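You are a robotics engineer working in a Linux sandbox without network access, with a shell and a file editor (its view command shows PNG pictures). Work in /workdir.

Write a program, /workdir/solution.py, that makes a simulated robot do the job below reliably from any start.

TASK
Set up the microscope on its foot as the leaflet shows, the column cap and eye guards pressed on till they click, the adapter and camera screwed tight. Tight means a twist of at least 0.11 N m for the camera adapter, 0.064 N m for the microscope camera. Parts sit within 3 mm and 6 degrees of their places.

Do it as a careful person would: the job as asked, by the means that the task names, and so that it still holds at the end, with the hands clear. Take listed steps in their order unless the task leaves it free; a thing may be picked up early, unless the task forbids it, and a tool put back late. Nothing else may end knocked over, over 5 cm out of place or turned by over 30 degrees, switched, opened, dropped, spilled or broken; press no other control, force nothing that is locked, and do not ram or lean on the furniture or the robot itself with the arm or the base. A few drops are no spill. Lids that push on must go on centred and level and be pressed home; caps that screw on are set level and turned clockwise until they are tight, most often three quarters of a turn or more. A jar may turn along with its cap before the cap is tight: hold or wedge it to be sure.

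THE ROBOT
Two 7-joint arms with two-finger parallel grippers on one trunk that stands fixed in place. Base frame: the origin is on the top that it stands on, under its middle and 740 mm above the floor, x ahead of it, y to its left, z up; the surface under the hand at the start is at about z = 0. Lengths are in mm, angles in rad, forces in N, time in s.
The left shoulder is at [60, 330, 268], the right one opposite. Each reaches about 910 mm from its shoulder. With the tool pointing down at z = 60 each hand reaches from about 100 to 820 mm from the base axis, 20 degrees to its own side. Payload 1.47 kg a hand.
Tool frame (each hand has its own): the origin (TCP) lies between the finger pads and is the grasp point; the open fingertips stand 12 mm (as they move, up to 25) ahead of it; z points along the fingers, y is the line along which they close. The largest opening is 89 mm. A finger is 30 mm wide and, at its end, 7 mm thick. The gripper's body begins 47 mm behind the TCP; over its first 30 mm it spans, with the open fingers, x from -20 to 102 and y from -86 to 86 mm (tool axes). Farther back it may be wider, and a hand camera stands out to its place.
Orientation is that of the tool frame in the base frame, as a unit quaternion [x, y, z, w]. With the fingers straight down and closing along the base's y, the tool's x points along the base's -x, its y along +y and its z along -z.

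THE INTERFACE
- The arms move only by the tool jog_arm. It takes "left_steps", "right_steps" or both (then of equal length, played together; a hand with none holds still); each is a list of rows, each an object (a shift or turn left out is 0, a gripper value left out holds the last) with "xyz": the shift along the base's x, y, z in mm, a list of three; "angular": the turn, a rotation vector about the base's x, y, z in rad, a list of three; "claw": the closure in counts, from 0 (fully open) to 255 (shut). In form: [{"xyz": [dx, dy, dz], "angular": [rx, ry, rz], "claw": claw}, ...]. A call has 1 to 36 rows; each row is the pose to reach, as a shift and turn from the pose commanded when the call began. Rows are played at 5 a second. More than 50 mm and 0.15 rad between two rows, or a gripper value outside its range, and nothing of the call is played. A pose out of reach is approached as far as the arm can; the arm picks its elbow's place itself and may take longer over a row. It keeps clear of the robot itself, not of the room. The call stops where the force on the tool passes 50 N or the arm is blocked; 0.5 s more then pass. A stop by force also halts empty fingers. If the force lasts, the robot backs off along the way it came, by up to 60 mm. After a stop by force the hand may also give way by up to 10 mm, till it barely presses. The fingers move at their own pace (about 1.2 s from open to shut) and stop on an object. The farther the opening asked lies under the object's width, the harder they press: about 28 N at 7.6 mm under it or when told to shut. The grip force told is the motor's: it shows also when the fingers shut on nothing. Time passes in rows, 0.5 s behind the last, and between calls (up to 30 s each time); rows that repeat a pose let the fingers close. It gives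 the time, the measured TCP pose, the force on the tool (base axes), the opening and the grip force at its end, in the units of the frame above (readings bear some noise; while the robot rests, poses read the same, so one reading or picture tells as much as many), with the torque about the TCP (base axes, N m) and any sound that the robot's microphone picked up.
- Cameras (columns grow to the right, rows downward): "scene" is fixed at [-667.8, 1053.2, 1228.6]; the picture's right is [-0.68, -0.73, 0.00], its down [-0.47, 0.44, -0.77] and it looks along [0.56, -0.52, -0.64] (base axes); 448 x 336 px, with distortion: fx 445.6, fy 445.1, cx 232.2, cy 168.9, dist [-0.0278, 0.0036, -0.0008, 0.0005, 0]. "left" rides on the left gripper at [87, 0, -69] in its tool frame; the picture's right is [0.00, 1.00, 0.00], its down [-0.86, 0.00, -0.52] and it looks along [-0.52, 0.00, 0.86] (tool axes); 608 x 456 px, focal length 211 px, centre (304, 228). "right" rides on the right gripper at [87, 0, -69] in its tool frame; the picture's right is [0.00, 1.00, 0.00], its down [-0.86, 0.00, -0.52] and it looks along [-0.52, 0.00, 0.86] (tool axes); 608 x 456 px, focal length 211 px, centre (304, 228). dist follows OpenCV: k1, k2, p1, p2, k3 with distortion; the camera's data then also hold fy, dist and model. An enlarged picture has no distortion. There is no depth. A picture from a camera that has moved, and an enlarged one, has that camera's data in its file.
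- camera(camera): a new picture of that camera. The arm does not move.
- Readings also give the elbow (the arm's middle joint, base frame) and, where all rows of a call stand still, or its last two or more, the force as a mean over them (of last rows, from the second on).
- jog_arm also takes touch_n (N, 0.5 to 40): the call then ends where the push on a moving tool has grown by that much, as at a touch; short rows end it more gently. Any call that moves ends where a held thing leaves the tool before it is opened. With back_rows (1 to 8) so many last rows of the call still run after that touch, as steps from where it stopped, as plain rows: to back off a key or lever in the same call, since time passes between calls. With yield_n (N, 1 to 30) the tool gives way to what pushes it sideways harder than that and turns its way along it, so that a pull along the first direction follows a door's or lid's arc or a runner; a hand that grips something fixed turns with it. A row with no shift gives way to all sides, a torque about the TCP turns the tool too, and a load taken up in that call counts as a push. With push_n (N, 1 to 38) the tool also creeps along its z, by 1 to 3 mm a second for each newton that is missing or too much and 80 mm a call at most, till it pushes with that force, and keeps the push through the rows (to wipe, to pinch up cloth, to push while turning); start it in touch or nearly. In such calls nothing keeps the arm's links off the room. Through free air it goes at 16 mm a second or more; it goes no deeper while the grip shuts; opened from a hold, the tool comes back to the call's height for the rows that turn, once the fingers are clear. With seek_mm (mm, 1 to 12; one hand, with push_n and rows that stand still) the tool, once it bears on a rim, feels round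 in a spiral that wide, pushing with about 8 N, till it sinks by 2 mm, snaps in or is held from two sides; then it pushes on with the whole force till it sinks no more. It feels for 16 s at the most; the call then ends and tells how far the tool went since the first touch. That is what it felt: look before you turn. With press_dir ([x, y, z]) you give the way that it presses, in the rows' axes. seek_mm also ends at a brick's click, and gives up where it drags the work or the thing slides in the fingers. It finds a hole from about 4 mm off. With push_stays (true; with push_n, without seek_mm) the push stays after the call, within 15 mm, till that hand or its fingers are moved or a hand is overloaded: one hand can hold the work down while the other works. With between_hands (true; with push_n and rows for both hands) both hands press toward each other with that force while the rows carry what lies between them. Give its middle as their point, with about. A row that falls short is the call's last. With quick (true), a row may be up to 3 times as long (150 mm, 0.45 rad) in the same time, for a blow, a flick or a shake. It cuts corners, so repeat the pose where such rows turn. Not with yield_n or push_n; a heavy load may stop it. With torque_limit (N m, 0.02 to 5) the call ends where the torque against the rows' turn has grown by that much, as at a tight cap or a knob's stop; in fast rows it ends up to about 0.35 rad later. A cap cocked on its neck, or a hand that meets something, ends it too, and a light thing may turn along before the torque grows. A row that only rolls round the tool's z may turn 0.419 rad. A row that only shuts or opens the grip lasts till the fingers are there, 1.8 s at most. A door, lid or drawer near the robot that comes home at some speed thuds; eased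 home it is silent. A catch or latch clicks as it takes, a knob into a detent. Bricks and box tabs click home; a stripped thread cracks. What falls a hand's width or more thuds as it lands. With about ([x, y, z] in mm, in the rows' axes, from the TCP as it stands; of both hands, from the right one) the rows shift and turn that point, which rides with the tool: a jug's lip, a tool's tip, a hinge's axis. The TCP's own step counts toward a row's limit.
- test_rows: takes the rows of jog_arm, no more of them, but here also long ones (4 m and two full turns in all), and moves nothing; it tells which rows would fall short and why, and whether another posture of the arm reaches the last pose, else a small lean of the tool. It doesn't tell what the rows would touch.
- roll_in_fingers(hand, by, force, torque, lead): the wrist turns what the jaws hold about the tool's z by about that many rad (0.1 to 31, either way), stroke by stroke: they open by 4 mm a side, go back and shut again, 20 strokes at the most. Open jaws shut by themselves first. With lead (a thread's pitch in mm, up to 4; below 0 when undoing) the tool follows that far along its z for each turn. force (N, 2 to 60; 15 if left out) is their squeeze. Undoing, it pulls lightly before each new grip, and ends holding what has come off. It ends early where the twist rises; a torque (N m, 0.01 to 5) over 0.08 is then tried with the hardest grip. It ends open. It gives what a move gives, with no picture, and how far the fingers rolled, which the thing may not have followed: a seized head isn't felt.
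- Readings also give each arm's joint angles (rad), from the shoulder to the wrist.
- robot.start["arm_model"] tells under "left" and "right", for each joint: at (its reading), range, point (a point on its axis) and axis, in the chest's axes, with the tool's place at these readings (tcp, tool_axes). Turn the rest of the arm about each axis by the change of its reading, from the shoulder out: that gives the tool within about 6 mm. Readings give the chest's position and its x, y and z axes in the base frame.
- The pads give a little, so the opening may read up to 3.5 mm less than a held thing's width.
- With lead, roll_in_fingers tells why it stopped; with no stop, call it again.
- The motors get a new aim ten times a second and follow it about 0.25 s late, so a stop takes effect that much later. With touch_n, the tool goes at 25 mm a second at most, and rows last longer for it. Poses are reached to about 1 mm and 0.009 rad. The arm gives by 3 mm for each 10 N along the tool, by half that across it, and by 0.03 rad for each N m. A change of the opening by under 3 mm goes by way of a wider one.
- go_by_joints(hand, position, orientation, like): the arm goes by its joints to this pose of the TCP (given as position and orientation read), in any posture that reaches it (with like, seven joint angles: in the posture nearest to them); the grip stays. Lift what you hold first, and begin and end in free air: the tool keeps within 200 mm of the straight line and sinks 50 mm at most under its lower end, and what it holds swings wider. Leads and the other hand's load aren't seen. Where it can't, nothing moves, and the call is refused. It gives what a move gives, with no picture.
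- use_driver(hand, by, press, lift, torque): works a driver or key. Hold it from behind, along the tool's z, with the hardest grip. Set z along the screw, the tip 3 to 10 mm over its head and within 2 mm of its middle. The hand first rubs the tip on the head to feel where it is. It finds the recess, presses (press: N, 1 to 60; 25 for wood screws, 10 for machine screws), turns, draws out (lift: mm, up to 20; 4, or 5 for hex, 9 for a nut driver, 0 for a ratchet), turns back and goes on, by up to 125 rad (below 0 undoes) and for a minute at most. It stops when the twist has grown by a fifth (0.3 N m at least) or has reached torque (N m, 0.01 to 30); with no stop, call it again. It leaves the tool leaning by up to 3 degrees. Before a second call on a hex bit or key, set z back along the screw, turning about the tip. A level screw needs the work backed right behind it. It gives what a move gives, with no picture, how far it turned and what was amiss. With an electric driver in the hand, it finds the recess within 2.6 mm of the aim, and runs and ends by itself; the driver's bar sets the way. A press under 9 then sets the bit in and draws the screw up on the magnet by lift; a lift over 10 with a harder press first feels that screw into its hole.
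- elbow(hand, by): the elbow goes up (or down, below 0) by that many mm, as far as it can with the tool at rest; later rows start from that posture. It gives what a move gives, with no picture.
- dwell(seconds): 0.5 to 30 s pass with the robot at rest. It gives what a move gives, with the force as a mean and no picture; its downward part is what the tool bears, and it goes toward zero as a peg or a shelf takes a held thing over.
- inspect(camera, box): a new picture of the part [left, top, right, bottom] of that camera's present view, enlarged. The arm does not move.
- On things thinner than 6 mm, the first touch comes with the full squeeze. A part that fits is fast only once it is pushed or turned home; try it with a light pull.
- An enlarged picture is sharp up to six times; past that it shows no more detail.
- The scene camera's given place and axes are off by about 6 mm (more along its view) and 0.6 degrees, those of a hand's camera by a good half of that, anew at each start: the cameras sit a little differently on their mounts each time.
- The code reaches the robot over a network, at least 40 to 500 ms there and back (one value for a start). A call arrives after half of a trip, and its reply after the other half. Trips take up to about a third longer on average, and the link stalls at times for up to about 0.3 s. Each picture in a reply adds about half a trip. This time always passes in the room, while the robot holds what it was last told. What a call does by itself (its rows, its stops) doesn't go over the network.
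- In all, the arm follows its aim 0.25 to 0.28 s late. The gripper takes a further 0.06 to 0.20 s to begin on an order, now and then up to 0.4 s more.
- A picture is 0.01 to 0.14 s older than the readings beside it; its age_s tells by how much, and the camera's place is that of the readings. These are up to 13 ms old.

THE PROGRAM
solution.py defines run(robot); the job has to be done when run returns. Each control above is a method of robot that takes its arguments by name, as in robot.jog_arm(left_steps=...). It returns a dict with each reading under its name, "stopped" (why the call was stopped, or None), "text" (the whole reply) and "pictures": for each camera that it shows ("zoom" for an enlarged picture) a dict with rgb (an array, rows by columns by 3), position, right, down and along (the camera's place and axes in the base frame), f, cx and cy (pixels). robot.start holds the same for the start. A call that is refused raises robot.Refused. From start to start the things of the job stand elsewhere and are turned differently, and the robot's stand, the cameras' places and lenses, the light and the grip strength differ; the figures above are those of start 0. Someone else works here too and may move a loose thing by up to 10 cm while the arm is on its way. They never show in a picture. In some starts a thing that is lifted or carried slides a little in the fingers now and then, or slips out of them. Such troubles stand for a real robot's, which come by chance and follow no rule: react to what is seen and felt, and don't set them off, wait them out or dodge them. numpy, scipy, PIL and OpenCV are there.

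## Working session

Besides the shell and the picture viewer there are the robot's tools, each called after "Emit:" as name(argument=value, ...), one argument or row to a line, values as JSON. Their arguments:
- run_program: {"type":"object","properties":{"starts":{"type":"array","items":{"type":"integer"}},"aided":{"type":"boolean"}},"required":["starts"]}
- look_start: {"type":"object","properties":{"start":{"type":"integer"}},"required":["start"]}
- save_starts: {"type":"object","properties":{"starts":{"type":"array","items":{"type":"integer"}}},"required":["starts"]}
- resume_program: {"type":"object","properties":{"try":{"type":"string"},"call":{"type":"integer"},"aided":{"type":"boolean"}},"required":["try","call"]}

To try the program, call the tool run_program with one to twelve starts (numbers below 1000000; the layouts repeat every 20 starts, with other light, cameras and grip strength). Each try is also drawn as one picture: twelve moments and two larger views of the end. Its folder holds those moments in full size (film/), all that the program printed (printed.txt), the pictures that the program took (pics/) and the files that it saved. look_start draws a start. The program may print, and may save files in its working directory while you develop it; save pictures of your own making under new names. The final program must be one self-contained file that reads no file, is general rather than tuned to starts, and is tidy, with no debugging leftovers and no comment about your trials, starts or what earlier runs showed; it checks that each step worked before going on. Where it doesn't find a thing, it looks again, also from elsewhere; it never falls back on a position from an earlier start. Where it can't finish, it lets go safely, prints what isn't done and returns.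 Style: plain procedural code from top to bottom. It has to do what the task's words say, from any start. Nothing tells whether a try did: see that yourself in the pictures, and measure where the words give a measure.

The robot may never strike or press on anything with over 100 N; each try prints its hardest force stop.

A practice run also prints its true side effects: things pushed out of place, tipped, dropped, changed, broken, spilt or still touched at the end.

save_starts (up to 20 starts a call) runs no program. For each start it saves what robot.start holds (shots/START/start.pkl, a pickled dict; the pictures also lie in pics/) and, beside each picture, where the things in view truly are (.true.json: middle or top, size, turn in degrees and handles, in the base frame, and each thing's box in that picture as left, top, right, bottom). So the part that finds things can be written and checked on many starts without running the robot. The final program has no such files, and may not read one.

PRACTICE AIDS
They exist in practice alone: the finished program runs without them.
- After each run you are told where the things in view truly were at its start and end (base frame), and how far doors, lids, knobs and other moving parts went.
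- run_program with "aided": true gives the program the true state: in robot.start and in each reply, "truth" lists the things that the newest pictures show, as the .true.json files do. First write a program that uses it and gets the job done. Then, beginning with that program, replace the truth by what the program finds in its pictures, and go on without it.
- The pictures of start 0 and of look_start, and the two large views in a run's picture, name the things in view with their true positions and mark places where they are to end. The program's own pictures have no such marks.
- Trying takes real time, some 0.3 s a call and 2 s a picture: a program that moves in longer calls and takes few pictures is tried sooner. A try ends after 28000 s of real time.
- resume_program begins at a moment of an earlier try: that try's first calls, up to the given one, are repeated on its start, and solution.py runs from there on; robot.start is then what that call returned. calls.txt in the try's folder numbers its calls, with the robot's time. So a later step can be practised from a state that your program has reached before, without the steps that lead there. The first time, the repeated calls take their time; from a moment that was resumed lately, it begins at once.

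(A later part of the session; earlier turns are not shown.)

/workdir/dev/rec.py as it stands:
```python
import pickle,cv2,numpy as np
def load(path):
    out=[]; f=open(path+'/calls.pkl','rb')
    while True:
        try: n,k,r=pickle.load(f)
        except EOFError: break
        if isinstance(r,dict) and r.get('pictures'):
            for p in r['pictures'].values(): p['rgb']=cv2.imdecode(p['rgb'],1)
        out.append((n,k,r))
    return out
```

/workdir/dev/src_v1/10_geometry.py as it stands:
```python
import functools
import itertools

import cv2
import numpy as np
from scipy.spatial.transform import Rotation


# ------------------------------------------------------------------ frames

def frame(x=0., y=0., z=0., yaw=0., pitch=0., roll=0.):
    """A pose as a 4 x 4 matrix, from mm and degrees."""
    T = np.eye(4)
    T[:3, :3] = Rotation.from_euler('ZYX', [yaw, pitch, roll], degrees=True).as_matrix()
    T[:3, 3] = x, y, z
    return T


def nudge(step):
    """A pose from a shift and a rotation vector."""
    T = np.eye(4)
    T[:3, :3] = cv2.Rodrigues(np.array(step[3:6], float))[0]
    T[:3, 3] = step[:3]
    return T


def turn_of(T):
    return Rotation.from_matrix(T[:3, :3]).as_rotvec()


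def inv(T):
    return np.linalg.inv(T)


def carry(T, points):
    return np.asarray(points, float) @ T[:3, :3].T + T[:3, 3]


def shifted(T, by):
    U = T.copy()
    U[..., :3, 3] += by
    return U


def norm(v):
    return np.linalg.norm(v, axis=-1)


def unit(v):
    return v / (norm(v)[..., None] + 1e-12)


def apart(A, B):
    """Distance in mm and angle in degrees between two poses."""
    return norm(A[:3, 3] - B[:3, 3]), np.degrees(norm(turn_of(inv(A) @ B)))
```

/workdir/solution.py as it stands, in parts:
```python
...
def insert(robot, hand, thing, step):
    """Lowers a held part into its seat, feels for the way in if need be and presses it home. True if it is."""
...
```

```bash
cd /workdir && for s in 42 45 47; do echo "== $s"; sed -n '/STEP 7/,/STEP 8/p' runs/019_start$s/log.txt | grep -E "aligned|touch \[|push|seek|held bra|column|seated" | sed -e 's/stopped in row [0-9]* ([a-z]* hand)//; s/the force on the tool changed.*//; s/the [a-z]* tool went since the first touch//; s/; the commanded.*//' | cut -c1-170 | head -27; done
```

```text
== 42
247 t594   held bracket [-0.7, -0.3, 0.5][-0.1, -0.1, -0.1] 0.85
247 t594   measured column [0.3, 0.5, -0.0][0.3, 0.1, 0.2] 0.72
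250 t599 aligned [0.16, -0.51, 101.28] [0.54, 0.07, -4.2] [-0.03, 0.01, -0.01] 75.9 
251 t602 touch [0.65, -1.2, 83.47] [-0.47, 0.17, -4.8] [-0.03, 0.03, 0.02] 75.9 : 
252 t604 push [0.82, -1.18, 75.86] [-0.42, -1.03, 1.19] [0.21, 0.07, -0.03] 75.9 
253 t606 push [0.76, -1.69, 70.56] [-0.84, -1.73, 0.49] [0.17, 0.02, -0.19] 75.9 
254 t608 push [0.47, -1.41, 69.1] [-1.49, -2.18, 4.09] [0.36, 0.1, -0.18] 75.9 
255 t610 push [0.47, -1.41, 69.1] [-1.21, -1.95, 3.09] [0.33, 0.03, -0.17] 75.9 
256 t616 seek [0.06, -2.94, 69.62] [-1.51, 1.93, -2.59] [0.09, 0.11, -0.02] 75.9 : [0.5, -1.6, 0.0] | : it sank and bears again, or is held from two sides
257 t616   held bracket [-3.9, -0.2, 0.5][0.2, 14.4, 0.3] 0.79
260 t620   held bracket [-0.1, 0.0, 0.0][-0.0, -0.0, 0.1] 0.73
260 t620   measured column [0.7, 0.9, 0.1][0.2, 0.2, 0.3] 0.77
264 t627 aligned [-0.23, 0.53, 101.41] [-0.23, 0.26, -4.0] [-0.07, -0.01, 0.0] 75.9 
265 t629 touch [0.35, 0.77, 83.82] [-0.44, -0.09, -4.6] [-0.01, 0.04, -0.02] 75.9 : 
266 t631 push [0.65, 1.07, 83.95] [-0.89, -6.09, 4.93] [0.12, 0.1, -0.0] 75.9 
267 t637 seek [0.36, -0.64, 31.4] [-0.57, 0.17, -3.2] [0.02, 0.04, 0.02] 75.9 : [-0.8, -1.0, -51.7] | : it sank and bears again, or is held from two sides
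268 t637   held bracket [0.1, -0.1, 0.6][0.1, 0.9, 0.1] 0.89
271 t643   held bracket [-0.1, 0.0, -0.6][-0.0, -0.8, 0.0] 0.86
271 t643   measured column [0.4, 0.0, 0.1][-1.8, 0.2, -0.0] 0.8
275 t649 aligned [0.15, 0.13, 101.48] [-0.04, 0.2, -4.2] [-0.05, -0.04, 0.02] 75.9 
276 t653 touch [0.04, 0.13, 55.65] [0.0, -2.2, -3.79] [-0.15, -0.03, -0.08] 75.9 : 
277 t655 push [0.38, 0.48, 54.34] [-0.4, -5.39, 2.33] [-0.12, -0.01, -0.13] 75.9 
278 t657 push [0.35, 0.38, 53.74] [-0.86, -5.88, 1.83] [-0.13, -0.03, -0.14] 75.9 
279 t661 seek [-0.05, -0.47, 31.37] [-0.15, 0.55, -2.0] [-0.04, 0.02, -0.06] 75.9 : [-0.3, -1.1, -22.7] | : it sank and bears again, or is held from two sides
280 t661   held bracket [0.2, 0.0, 0.7][0.0, 0.1, -0.0] 0.9
285 t675   held bracket [0.2, 0.0, -0.4][0.0, -0.3, -0.0] 0.89
302 t723   held bracket [-0.4, 0.5, -2.7][-0.1, 1.4, 0.4] 0.77
== 45
182 t442   held bracket [0.2, -0.4, -0.1][-0.1, -0.1, -0.2] 0.84
182 t442   measured column [0.3, -1.4, 0.8][-1.8, -0.5, -0.1] 0.8
184 t446 aligned [-0.07, -0.29, 101.46] [0.06, 0.17, -4.6] [-0.07, 0.02, 0.02] 75.8 
185 t449 touch [0.4, -0.27, 85.69] [0.15, -0.94, -3.81] [-0.09, -0.04, 0.01] 75.8 : 
186 t451 push [0.1, -0.19, 81.97] [1.33, -5.15, 2.72] [0.13, -0.01, 0.18] 75.8 
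187 t453 push [0.42, -0.43, 79.96] [0.6, -4.8, 2.53] [0.1, -0.02, 0.26] 75.8 
188 t455 push [0.42, -0.46, 79.06] [1.04, -5.27, 2.82] [0.12, -0.08, 0.31] 75.8 
189 t460 seek [0.24, -1.14, 67.38] [1.33, 0.83, -1.5] [-0.1, -0.01, 0.21] 75.8 : [-4.3, -1.2, -18.4] | : it sank and bears again, or is held from two sides
190 t460   held bracket [-4.4, -0.2, 4.8][-0.3, 20.4, -0.7] 0.9
193 t464   held bracket [-0.0, 0.3, -0.2][-0.2, -0.2, -0.2] 0.89
193 t464   measured column [-0.2, -2.2, -0.8][0.5, -0.2, 1.4] 0.69
197 t470 aligned [0.08, 0.16, 101.35] [-0.16, -1.07, -4.61] [-0.05, 0.03, 0.0] 75.8 
198 t472 touch [0.29, 0.51, 87.6] [0.41, -0.54, -3.91] [-0.04, -0.01, 0.02] 75.8 : 
199 t474 push [0.06, 0.95, 87.13] [0.6, -3.81, 3.96] [0.11, 0.04, 0.11] 75.8 
200 t490 seek [0.17, 0.33, 34.83] [0.38, 0.24, -2.0] [0.07, 0.02, -0.02] 75.8 : [-1.2, -0.6, -52.7] | : it sank and bears again, or is held from two sides
201 t490   held bracket [-0.1, 0.0, 0.2][-0.0, 0.2, -0.0] 0.85
204 t495   held bracket [0.0, -0.0, -0.1][0.1, -0.1, -0.1] 0.82
204 t495   measured column [-0.1, 0.7, -0.0][-0.1, 0.0, -0.2] 0.7
208 t500 aligned [0.6, 0.36, 102.31] [0.28, 0.08, -5.1] [-0.02, 0.03, 0.01] 75.8 
209 t502 touch [-0.68, 0.83, 87.91] [-0.14, -1.28, -2.62] [0.02, -0.01, -0.0] 75.8 : 
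210 t504 push [-0.78, 1.05, 87.87] [0.66, -3.0, 2.06] [0.09, 0.0, 0.03] 75.8 
211 t514 seek [0.15, -1.22, 78.45] [0.75, 0.77, -2.19] [-0.06, 0.04, 0.06] 75.8 : [-4.3, -1.6, -12.5] | : it sank and bears again, or is held from two sides
212 t514   held bracket [-0.0, 0.0, -0.1][0.1, -0.0, -0.0] 0.85
217 t523   held bracket [2.7, -0.0, 5.2][0.2, -4.6, 0.5] 0.87
231 t551   held bracket [-0.4, -0.2, -0.2][-0.1, -0.1, -0.1] 0.87
231 t551   measured column [1.0, 2.1, 0.4][-0.4, 0.4, -0.7] 0.87
234 t555 aligned [0.35, -0.1, 101.63] [0.11, -0.28, -4.7] [-0.08, -0.0, 0.01] 75.5 
== 47
171 t394   held bracket [-0.8, 0.2, -0.1][0.1, 4.0, 0.1] 0.75
171 t394   measured column [1.6, -1.6, -0.3][0.3, 0.0, 0.4] 0.89
175 t400 aligned [0.15, 0.29, 101.49] [0.47, -0.06, -4.2] [-0.04, 0.02, -0.03] 76.0 
176 t403 touch [0.73, -1.25, 84.28] [0.96, -0.67, -4.31] [-0.07, 0.01, -0.05] 76.0 : 
177 t405 push [2.09, -2.11, 80.34] [-1.74, -5.01, 2.66] [0.09, 0.11, 0.07] 76.0 
178 t407 push [2.36, -2.08, 77.24] [-0.63, -3.51, 1.37] [0.09, 0.09, 0.06] 76.0 
179 t409 push [1.62, -2.06, 69.76] [-0.14, -1.26, -4.31] [-0.04, -0.01, -0.04] 76.0 
180 t411 push [1.77, -1.68, 64.03] [-1.23, -3.71, 2.77] [0.25, 0.13, -0.1] 76.0 
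181 t413 push [1.7, -1.68, 63.93] [-1.83, -3.91, 3.07] [0.35, 0.17, -0.1] 76.0 
182 t418 seek [-1.41, -4.17, 64.19] [1.89, 0.5, -2.51] [0.1, 0.02, -0.11] 76.0 : [-2.9, 3.5, -0.4] | : it sank and bears again, or is held from two sides
183 t418   held bracket [5.3, 0.1, 1.2][-0.3, -20.2, 0.1] 0.69
186 t422   held bracket [0.4, 0.0, -0.3][-0.1, -0.7, -0.0] 0.7
186 t422   measured column [-0.0, -2.6, -0.0][-2.0, -0.3, 0.3] 0.66
190 t428 aligned [-0.5, -0.36, 101.57] [0.9, -0.72, -4.12] [-0.04, -0.0, 0.04] 76.0 
191 t430 touch [-0.0, -0.35, 84.86] [-0.09, -1.33, -5.32] [-0.13, -0.02, 0.03] 76.0 : 
192 t432 push [0.31, -0.22, 83.52] [-3.99, -4.71, 1.35] [0.14, 0.09, 0.32] 76.0 
193 t434 push [0.69, -0.15, 83.47] [-3.58, -4.24, 4.16] [0.24, 0.01, 0.37] 76.0 
194 t443 seek [-0.98, -0.98, 28.96] [-0.53, 0.91, -1.18] [0.06, -0.04, 0.12] 76.0 : [-0.2, 1.3, -52.8] | : it sank and bears again, or is held from two sides
195 t443   held bracket [0.0, 0.1, 0.1][-0.2, 0.0, -0.0] 0.64
198 t448   held bracket [-0.3, -0.0, 0.3][0.3, 0.4, 0.2] 0.7
198 t448   measured column [0.0, -0.0, -0.0][-0.0, 0.0, -0.0] 0.0
201 t455   held bracket [0.8, -0.1, -0.5][0.0, -1.2, -0.0] 0.79
213 t487   held bracket [0.0, 0.3, 0.1][-0.0, 0.0, 0.1] 0.85
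213 t487   measured column [-0.2, 3.0, -0.7][2.3, 0.4, 0.1] 0.9
217 t493 aligned [1.21, -0.01, 103.42] [0.61, 0.08, -4.1] [-0.03, 0.0, 0.02] 75.9 
219 t499 touch [-0.06, -0.22, 0.43] [0.01, 0.09, -2.4] [-0.01, 0.01, -0.04] 75.9 : 
222 t502   measured column [-0.7, -0.3, 1.7][-0.2, -0.2, -0.6] 0.68
```

```bash
cd /workdir && python - <<'EOF'
import sys,glob; sys.path.insert(0,'dev')
from rec import load
import re,collections
seen=collections.Counter()
for d in sorted(glob.glob('runs/*'))[:40]:
    try: C=load(d)
    except Exception as e: continue
    for n,k,r in C:
        if n=='test_rows' and isinstance(r,dict):
            key=re.sub(r'[-\d.]+','#',r['text'])[:200]
            if not seen[key] and len(seen)<7: print(d,{a:b for a,b in r.items() if a!='text'}, r['text'][:500],'\n')
            seen[key]+=1
print(len(seen))
C=load('runs/019_start49')
print([l for l in C[51][2]['text'].split('\n') if not l.startswith(('right','chest'))])
C=load('runs/019_start42')
print([l for l in C[119][2]['text'].split('\n') if not l.startswith(('left_','right_','chest'))])
EOF
grep -l test_rows runs/*/solution.py | head -3
```

```text
runs/012_start4 {'stopped': None, 'left hand would fall short': 'row 18, 19, 20, 21, 22, 23, 24 (row 18: joint 2, 4 at its end (1 is at the shoulder); short by 10.0 mm and 0.017 rad; no clear posture reaches the last pose from here; it does with the tool turned by [-0.367, 0.367, 0.0] rad about the base axes)', 'pictures': {}} left hand would fall short: row 18, 19, 20, 21, 22, 23, 24 (row 18: joint 2, 4 at its end (1 is at the shoulder); short by 10.0 mm and 0.017 rad; no clear posture reaches the last pose from here; it does with the tool turned by [-0.367, 0.367, 0.0] rad about the base axes) 

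runs/012_start4 {'stopped': None, 'left hand would fall short': "row 20, 21, 22, 23, 24, 25, 26, 27, 28 (row 20: the arm would meet the robot's body; short by 10.0 mm and 0.0 rad; no clear posture reaches the last pose from here)", 'pictures': {}} left hand would fall short: row 20, 21, 22, 23, 24, 25, 26, 27, 28 (row 20: the arm would meet the robot's body; short by 10.0 mm and 0.0 rad; no clear posture reaches the last pose from here) 

runs/012_start4 {'stopped': None, 'left hand would fall short': 'row 21, 22, 23, 24, 25, 26, 27, 28 (row 21: joint 4 at its end (1 is at the shoulder); short by 10.0 mm and 0.0 rad; no clear posture reaches the last pose from here)', 'pictures': {}} left hand would fall short: row 21, 22, 23, 24, 25, 26, 27, 28 (row 21: joint 4 at its end (1 is at the shoulder); short by 10.0 mm and 0.0 rad; no clear posture reaches the last pose from here) 

runs/012_start4 {'stopped': None, 'left hand would fall short': "row 20, 21, 22, 23, 24, 25, 26, 27, 28, 29, 30 (row 20: the arm would meet the robot's body; short by 9.0 mm and 0.0 rad; no clear posture reaches the last pose from here)", 'pictures': {}} left hand would fall short: row 20, 21, 22, 23, 24, 25, 26, 27, 28, 29, 30 (row 20: the arm would meet the robot's body; short by 9.0 mm and 0.0 rad; no clear posture reaches the last pose from here) 

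runs/012_start4 {'stopped': None, 'left hand would fall short': "row 7, 8, 9, 10, 11, 12, 13, 14, 15, 16, 17, 18, 19, 20, 21, 22, 23, 24, 25, 26, 27, 28 (row 7: the arm would meet the robot's body; short by 172.0 mm and 0.0 rad; no clear posture reaches the last pose from here; it does with the tool turned by [0.367, 0.367, 0.0] rad about the base axes)", 'pictures': {}} left hand would fall short: row 7, 8, 9, 10, 11, 12, 13, 14, 15, 16, 17, 18, 19, 20, 21, 22, 23, 24, 25, 26, 27, 28 (row 7: the arm would meet the robot's body; short by 172.0 mm and 0.0 rad; no clear posture reaches the last pose from here; it does with the tool turned by [0.367, 0.367, 0.0] rad about the base axes) 

runs/012_start4 {'stopped': None, 'left hand would fall short': "row 10, 11, 12, 13, 14, 15, 16, 17, 18, 19, 20, 21, 22, 23, 24, 25, 26, 27, 28, 29, 30, 31, 32 (row 10: the arm would meet the robot's body; short by 6.0 mm and 0.035 rad; no clear posture reaches the last pose from here)", 'pictures': {}} left hand would fall short: row 10, 11, 12, 13, 14, 15, 16, 17, 18, 19, 20, 21, 22, 23, 24, 25, 26, 27, 28, 29, 30, 31, 32 (row 10: the arm would meet the robot's body; short by 6.0 mm and 0.035 rad; no clear posture reaches the last pose from here) 

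runs/012_start4 {'stopped': None, 'left hand would fall short': "row 7, 8, 9, 10, 11, 12, 13, 19, 20, 21, 22, 23, 24, 25, 26, 27, 28 (row 7: the arm would meet the robot's body; short by 105.0 mm and 0.0 rad; no clear posture reaches the last pose from here)", 'pictures': {}} left hand would fall short: row 7, 8, 9, 10, 11, 12, 13, 19, 20, 21, 22, 23, 24, 25, 26, 27, 28 (row 7: the arm would meet the robot's body; short by 105.0 mm and 0.0 rad; no clear posture reaches the last pose from here) 

28
['time: 160.1', 'left_position: [183.5, 329.0, 232.5]', 'left_orientation: [0.759, -0.597, -0.204, -0.162]', 'left_ft_force: [0.2, 0.7, 0.2]', 'left_wrist_torque: [0.01, -0.02, 0.01]', 'left_finger_gap: 68.0', 'left_grasp_force: 0.1', 'left_joint angles: [0.264, -1.107, 0.323, 2.808, -0.143, 1.726, -0.967]', 'left_elbow: [-174.4, 377.7, 444.2]', "left hand out of reach, approached as far as the arm can: row 4 (row 4: the arm would meet the robot's body; short by 22.0 mm and 0.0 rad)", "left joints allow a turn about the tool's z of: [0.0, 0.0]"]
['time: 311.3', 'left hand out of reach, approached as far as the arm can: row 14 (row 14: the arm would meet the other arm; short by 4.0 mm and 0.0 rad)', "left joints allow a turn about the tool's z of: [1.745, -1.92]"]
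runs/005_start0/solution.py
runs/012_start4/solution.py
runs/014_start7/solution.py
```

```bash
cd /workdir && python - <<'EOF'
import sys,glob; sys.path.insert(0,'dev')
from rec import load
import numpy as np
for d in sorted(glob.glob('runs/01[3-9]*')):
    try: C=load(d)
    except Exception as e: continue
    for i,(n,k,r) in enumerate(C):
        if isinstance(r,dict) and 'left the tool' in str(r.get('stopped')):
            h='left' if 'left_steps' in k else 'right'
            print(d,i,r['stopped'][:30],'heard',r.get('heard'))
            for j in range(i-4,i+1):
                n2,k2,r2=C[j]
                if n2=='jog_arm' and h+'_steps' in k2:
                    z=[round(s['xyz'][2]) for s in k2[h+'_steps']]
                    print('    t%.1f'%r2['time'],r2[h+'_position'],r2[h+'_finger_gap'],len(z),z[:12] if j==i else '')
EOF
```

```text
runs/015_start13 56 stopped in row 13 (left hand): heard None
    t172.4 [303.7, 443.9, 25.2] 68.1 17 
    t174.5 [303.7, 443.8, 25.3] 54.2 1 
    t176.1 [304.3, 443.3, 56.8] 54.2 3 
    t181.1 [377.9, 244.9, 127.0] 54.2 20 
    t184.9 [346.4, 101.4, 60.7] 16.4 13 [1, 1, 1, 1, 1, 1, 1, 1, 1, 1, 1, -34]
runs/015_start18 366 stopped in row 6 (right hand): heard None
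    t813.9 [383.5, 16.6, 265.4] 55.3 13 
    t815.8 [382.4, 13.0, 263.5] 0.0 1 
    t818.5 [383.3, 11.2, 265.4] 0.0 8 
    t820.8 [383.8, 11.0, 266.1] 0.0 8 
    t822.5 [384.6, 11.1, 265.8] 0.0 8 [0, 0, 0, 0, 0, 0, 0, 0]
runs/019_start40 73 stopped in row 10 (left hand): heard None
    t191.6 [272.2, 405.9, 35.5] 43.5 17 
    t192.5 [271.8, 404.3, 35.8] 43.5 1 
    t194.1 [271.9, 404.4, 35.8] 30.2 1 
    t195.4 [270.7, 403.4, 65.3] 30.2 3 
    t198.2 [356.7, 246.3, 103.7] 0.1 13 [39, 39, 39, 39, 39, 39, 39, 39, 39, 39, 39, 39]
runs/019_start44 61 stopped in row 1 (left hand):  heard None
    t182.0 [355.6, 218.0, 25.9] 54.1 1 
    t183.6 [354.9, 216.3, 57.6] 54.1 4 
    t189.1 [396.0, 60.9, 268.2] 54.1 20 
    t193.9 [350.9, -139.2, 94.2] 54.1 20 
    t194.8 [348.5, -137.6, 92.3] 0.1 1 [-36]
runs/019_start51 302 stopped in row 3 (right hand): heard None
    t617.8 [383.4, -684.0, 28.2] 48.7 1 
    t618.6 [382.5, -682.4, 27.1] 48.7 1 
    t620.0 [382.7, -682.4, 27.2] 34.6 1 
    t621.2 [382.9, -683.0, 57.8] 34.0 3 
    t622.3 [388.4, -689.0, 103.5] 0.0 20 [40, 79, 119, 159, 198, 238, 278, 278, 278, 278, 278, 278]
```

```bash
cd /workdir && ls -la src dev && wc -l src/*.py && cat src/10_geometry.py src/20_parts.py
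```

```text
dev:
total 218200
drwxr-xr-x  3 agent agent      4096 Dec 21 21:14 .
drwxr-xr-x 10 agent agent      4096 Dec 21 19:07 ..
-rw-r--r--  1 agent agent      1873 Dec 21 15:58 base0.py
-rw-r--r--  1 agent agent      1052 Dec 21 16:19 c1.py
-rw-r--r--  1 agent agent      2958 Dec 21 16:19 c2.py
-rw-r--r--  1 agent agent       962 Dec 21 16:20 c3.py
-rw-r--r--  1 agent agent      1282 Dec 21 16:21 c4.py
-rw-r--r--  1 agent agent       338 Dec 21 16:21 c5.py
-rw-r--r--  1 agent agent       780 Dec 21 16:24 c6.py
-rw-r--r--  1 agent agent       604 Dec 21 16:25 c7.py
-rw-r--r--  1 agent agent      1372 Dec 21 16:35 c8.py
-rw-r--r--  1 agent agent       998 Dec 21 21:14 cal.py
-rw-r--r--  1 agent agent      4832 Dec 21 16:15 calib.py
-rw-r--r--  1 agent agent       293 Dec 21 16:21 cams0.pkl
-rw-r--r--  1 agent agent      1362 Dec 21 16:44 data.py
-rw-r--r--  1 agent agent      1135 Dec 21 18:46 e1.py
-rw-r--r--  1 agent agent       489 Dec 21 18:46 e2.py
-rw-r--r--  1 agent agent      2396 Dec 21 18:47 e3.py
-rw-r--r--  1 agent agent      2393 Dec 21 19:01 e3b.py
-rw-r--r--  1 agent agent      1271 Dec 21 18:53 e4.py
-rw-r--r--  1 agent agent       930 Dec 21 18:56 e5.py
-rw-r--r--  1 agent agent       877 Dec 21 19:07 e6.py
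-rw-r--r--  1 agent agent      6266 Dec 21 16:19 geo.py
-rw-r--r--  1 agent agent      1255 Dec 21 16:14 grid.py
-rw-r--r--  1 agent agent      2805 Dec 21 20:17 hook.py
-rw-r--r--  1 agent agent      1365 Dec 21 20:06 inv.py
-rw-r--r--  1 agent agent      1442 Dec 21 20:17 inv2.py
-rw-r--r--  1 agent agent      1272 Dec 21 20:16 inv3.py
-rw-r--r--  1 agent agent       388 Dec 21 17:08 k1.py
-rw-r--r--  1 agent agent     49627 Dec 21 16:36 layouts.pkl
-rwxr-xr-x  1 agent agent       315 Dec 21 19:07 mk.sh
-rw-r--r--  1 agent agent      4279 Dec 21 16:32 models0.py
-rw-r--r--  1 agent agent      2273 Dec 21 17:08 oldik.py
-rw-r--r--  1 agent agent       701 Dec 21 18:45 ov.py
-rw-r--r--  1 agent agent       618 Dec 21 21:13 pics.py
-rw-r--r--  1 agent agent       345 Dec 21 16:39 rec.py
-rw-r--r--  1 agent agent      1311 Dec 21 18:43 replay_old.py
-rw-r--r--  1 agent agent  92095546 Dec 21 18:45 rp_015_start14.pkl
-rw-r--r--  1 agent agent 130885604 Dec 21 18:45 rp_015_start18.pkl
-rw-r--r--  1 agent agent      2791 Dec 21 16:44 s1.py
-rw-r--r--  1 agent agent      1072 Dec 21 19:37 s2.py
-rw-r--r--  1 agent agent       990 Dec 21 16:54 s3.py
-rw-r--r--  1 agent agent      1444 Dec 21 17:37 s4.py
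-rw-r--r--  1 agent agent      1482 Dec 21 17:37 s5.py
-rw-r--r--  1 agent agent      1295 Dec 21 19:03 s6.py
-rw-r--r--  1 agent agent       494 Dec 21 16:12 sheet.py
drwxr-xr-x  2 agent agent      4096 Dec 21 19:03 src_v1
-rw-r--r--  1 agent agent    188706 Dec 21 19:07 state_18_268.pkl
-rw-r--r--  1 agent agent      1536 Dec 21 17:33 t_reach.py
-rw-r--r--  1 agent agent       747 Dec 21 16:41 t_survey.py
-rw-r--r--  1 agent agent      1000 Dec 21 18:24 x_guard.py

src:
total 100
drwxr-xr-x  2 agent agent  4096 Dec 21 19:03 .
drwxr-xr-x 10 agent agent  4096 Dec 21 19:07 ..
-rw-r--r--  1 agent agent  1315 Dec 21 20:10 10_geometry.py
-rw-r--r--  1 agent agent  6531 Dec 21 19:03 20_parts.py
-rw-r--r--  1 agent agent 23573 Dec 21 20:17 30_vision.py
-rw-r--r--  1 agent agent  5134 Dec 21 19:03 40_arms.py
-rw-r--r--  1 agent agent  5730 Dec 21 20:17 50_room.py
-rw-r--r--  1 agent agent 10392 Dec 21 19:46 60_plan.py
-rw-r--r--  1 agent agent 10597 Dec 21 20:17 70_look.py
-rw-r--r--  1 agent agent 13904 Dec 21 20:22 80_job.py
   58 src/10_geometry.py
  109 src/20_parts.py
  425 src/30_vision.py
  118 src/40_arms.py
  117 src/50_room.py
  195 src/60_plan.py
  219 src/70_look.py
  284 src/80_job.py
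 1525 total
import functools
import itertools

import cv2
import numpy as np
from scipy.spatial import ConvexHull
from scipy.spatial.transform import Rotation


# ------------------------------------------------------------------ frames

def frame(x=0., y=0., z=0., yaw=0., pitch=0., roll=0.):
    """A pose as a 4 x 4 matrix, from mm and degrees."""
    T = np.eye(4)
    T[:3, :3] = Rotation.from_euler('ZYX', [yaw, pitch, roll], degrees=True).as_matrix()
    T[:3, 3] = x, y, z
    return T


def nudge(step):
    """A pose from a shift and a rotation vector."""
    T = np.eye(4)
    T[:3, :3] = cv2.Rodrigues(np.array(step[3:6], float))[0]
    T[:3, 3] = step[:3]
    return T


def turn_of(T):
    return Rotation.from_matrix(T[:3, :3]).as_rotvec()


def inv(T):
    return np.linalg.inv(T)


def carry(T, points):
    points = np.asarray(points, float)
    return cv2.transform(points.reshape(-1, 1, 3), T[:3]).reshape(points.shape) if points.size else points


def shifted(T, by):
    U = T.copy()
    U[..., :3, 3] += by
    return U


def norm(v):
    return np.sqrt(np.einsum('...i,...i', v, v))


def unit(v):
    return v / (norm(v)[..., None] + 1e-12)


def apart(A, B):
    """Distance in mm and angle in degrees between two poses."""
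    return norm(A[:3, 3] - B[:3, 3]), np.degrees(norm(turn_of(inv(A) @ B)))


# ------------------------------------------------------------------ shapes

def outline(w, d, r, z):
    """36 points round a rectangle with rounded corners."""
    angle = (np.arange(4)[:, None] + np.linspace(0, 1, 9)) * np.pi / 2
    r = np.clip(r, 0.05, min(w, d) / 2 - 1e-3)
    x = np.array([[1], [-1], [-1], [1]]) * (w / 2 - r) + r * np.cos(angle)
    y = np.array([[1], [1], [-1], [-1]]) * (d / 2 - r) + r * np.sin(angle)
    return np.stack([x.ravel(), y.ravel(), np.full(36, float(z))], 1)


def block(shade, w, d, r, z0, z1, top=0., bottom=0., hole=None, at=np.eye(4)):
    """A rounded prism with bevels at its top and bottom, and points along its facets' edges.

    hole is (width, depth, corner radius, lead-in), open at the top.
    """
    rings = [(w - 2 * bottom, d - 2 * bottom, r - bottom, z0)] if bottom else []
    rings += [(w, d, r, z0 + bottom), (w, d, r, z1 - top)]
    if top:
        rings.append((w - 2 * top, d - 2 * top, r - top, z1))
    hull = np.concatenate([outline(*ring)[::2] for ring in rings])
    if hole:
        hw, hd, hr, lead = hole
        rings += [(hw + 2 * lead, hd + 2 * lead, hr + lead, z1), (hw, hd, hr, z1 - lead), (hw, hd, hr, z0)]
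    corners = np.array([outline(*ring) for ring in rings])
    along, up = np.roll(corners, -1, 1) - corners, corners[1:] - corners[:-1]
    sides = unit(np.cross(along[:-1] + along[1:], up))
    flat = np.broadcast_to([0., 0., 1.], (1, 36, 3))
    facets = np.concatenate([-flat, sides, flat])
    start, step, one, other = (np.concatenate(pair).reshape(-1, 3) for pair in (
        (corners, corners[:-1]), (along, up), (facets[:-1], sides), (facets[1:], np.roll(sides, 1, 1))))
    counts = (norm(step) / 2 + np.arange(len(step)) * 0.618 % 1).astype(int) * (norm(step) > 0.1)
    k = np.repeat(np.arange(len(step)), counts)
    share = (np.concatenate([np.arange(count) for count in counts]) + 0.5) / counts[k]
    points, turn = start[k] + share[:, None] * step[k], at[:3, :3].T
    ring = np.concatenate([np.arange(len(rings)), np.arange(1, len(rings))]).repeat(36)[k]
    return {'shade': shade, 'into': inv(at), 'size': (w, d, r, z0, z1), 'hole': hole, 'hull': carry(at, hull),
            'points': carry(at, points), 'tangents': unit(step[k]) @ turn, 'facets': (one[k] @ turn, other[k] @ turn),
            'in hole': (ring == len(rings) - 1) & bool(hole)}


def disc(shade, d, z0, z1, top=0., bottom=0., bore=None, at=np.eye(4)):
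    """A round block; bore is (diameter, lead-in)."""
    return block(shade, d, d, d / 2, z0, z1, top, bottom, bore and (bore[0], bore[0], bore[0] / 2, bore[1]), at)


def rod(shade, d, start, end, top=0.):
    at = frame(*start)
    at[:3, :3] = Rotation.align_vectors([np.subtract(end, start)], [[0, 0, 1]])[0].as_matrix()
    return disc(shade, d, 0, norm(np.subtract(end, start)), top, at=at)


def distance_to(shape, points):
    """Signed distance from points to a shape's blocks, their holes filled."""
    nearest = np.inf
    for solid in shape:
        w, d, r, z0, z1 = solid['size']
        local = carry(solid['into'], points)
        flat = np.abs(local[..., :2]) - [w / 2 - r, d / 2 - r]
        side = norm(np.maximum(flat, 0)) + np.minimum(flat.max(-1), 0) - r
        end = np.maximum(z0 - local[..., 2], local[..., 2] - z1)
        outside = np.hypot(np.maximum(side, 0), np.maximum(end, 0))
        nearest = np.minimum(nearest, outside + np.minimum(np.maximum(side, end), 0))
    return nearest


# The parts, each upright with its origin under the feature that it is fitted by.
BOTH = (1, -1)
TUBES = [frame(side * 31, -41, 60.4, roll=35) for side in BOTH]
SHAPES = {
    'foot': [block('white', 164, 220, 20, 0, 18, 2),
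             block('white', 53, 43, 6, 18, 78, hole=(36.6, 26.6, 0.3, 2), at=frame(y=80)),
             block('black', 90, 64, 3, 18, 20, hole=(81, 55, 0.3, 0.5), at=frame(y=-15))]
    + [block('metal', 8, 14, 1, 18, 31.3, 1, at=frame(side * 64, -15)) for side in BOTH],
    'clamp': [block('yellow', 80, 54, 3, 0, 12.5, 1, 1)]
    + [block('black', 10, 42.5, 1, 12.5, 15, at=frame(side * 31.4)) for side in BOTH]
    + [block('black', 10, 6, 1, 12.5, 15, at=frame(i * 23.2, j * 18.4)) for i in BOTH for j in BOTH],
    'board': [block('green', 52, 30, 1.5, 0, 1.6), block('metal', 19, 24, 0.3, 1.6, 3, at=frame(-13.5)),
              block('black', 12, 12, 0.2, 1.6, 2.6, at=frame(9))],
    'lamp': [block('black', 25.4, 31.4, 5, 0, 23, 1.5), rod('metal', 6.2, (0, 0, 23), (-3.9, 0, 43)),
             rod('metal', 6.2, (-3.9, 0, 43), (-0.9, 0, 57.2)), rod('metal', 6.2, (-0.9, 0, 57.2), (8.3, 0, 62.7)),
             rod('black', 15, (8.3, 0, 62.7), (22.5, 0, 51.6))],
    'column': [block('steel', 36, 26, 2, 0, 184, 1.5, 1.5), disc('metal', 14, 184, 194, 1.5),
               block('black', 5, 26.4, 0.2, 20, 170)],
    'sleeve': [block('blue', 46.8, 36.8, 4.3, 0, 36, hole=(36.8, 26.8, 0.3, 1.6))],
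    'bracket': [block('white', 50.8, 40.4, 5, 0, 64, hole=(36.8, 26.6, 0.3, 0.1)),
                block('white', 44.3, 44.6, 3, 0, 44, 2, at=frame(y=-44)),
                disc('white', 65.8, 0, 14.2, bore=(48, 2), at=frame(y=-95))]
    + [rod('black', 34.5, (side * 22, -42, 24), (side * 37.7, -42, 24), 2) for side in BOTH],
    'cap': [disc('black', 30, 0, 14, 2.7)],
    'zoom': [block('white', 54, 56, 7, 26.7, 83, 1.5, 1), disc('black', 46.6, 0, 26.7),
             block('metal', 32, 24, 2, 83, 96, 1.8)]
    + [rod('black', 24, (side * 27, 0, 42.4), (side * 37, 0, 42.4), 1.5) for side in BOTH],
    'head': [block('black', 53.8, 55.6, 3, 0, 15.3), block('white', 54, 72, 7, 15.3, 47.8, 3.9, 2, at=frame(y=8.3)),
             disc('metal', 22, 47.8, 55, 1.5, at=frame(y=22.4)), disc('black', 15.7, 55, 55.2, at=frame(y=22.4))]
    + [disc('black', 31.9, -22.9, 0, bore=(23.6, 1.5), at=tube) for tube in TUBES]
    + [disc('white', 38, -44, -22.9, 2.8, 3, at=tube) for tube in TUBES],
    'eyepiece': [disc('metal', 23, 0, 20, 0, 0.8), disc('black', 30.2, 20, 44, 0.8, 0.8),
                 disc('black', 26, 44, 49, 1.5), disc('lens', 17.6, 49, 49.2)],
    'guard': [disc('black', 35, 0, 14, bore=(26.6, 2.2))],
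    'adapter': [disc('metal', 32, 0, 30, 1.5), disc('black', 23.8, 30, 34.5, 1)],
    'camera': [disc('black', 34, 0, 8), block('blue', 46, 46, 5, 8, 40, 1.5, 1.5)],
}

# How many turns about its axis leave a part looking the same.
SYMMETRY = {'foot': 1, 'clamp': 2, 'board': 1, 'lamp': 1, 'column': 2, 'sleeve': 2, 'bracket': 1, 'cap': 24,
            'zoom': 2, 'head': 1, 'eyepiece': 24, 'guard': 24, 'adapter': 24, 'camera': 4}
```

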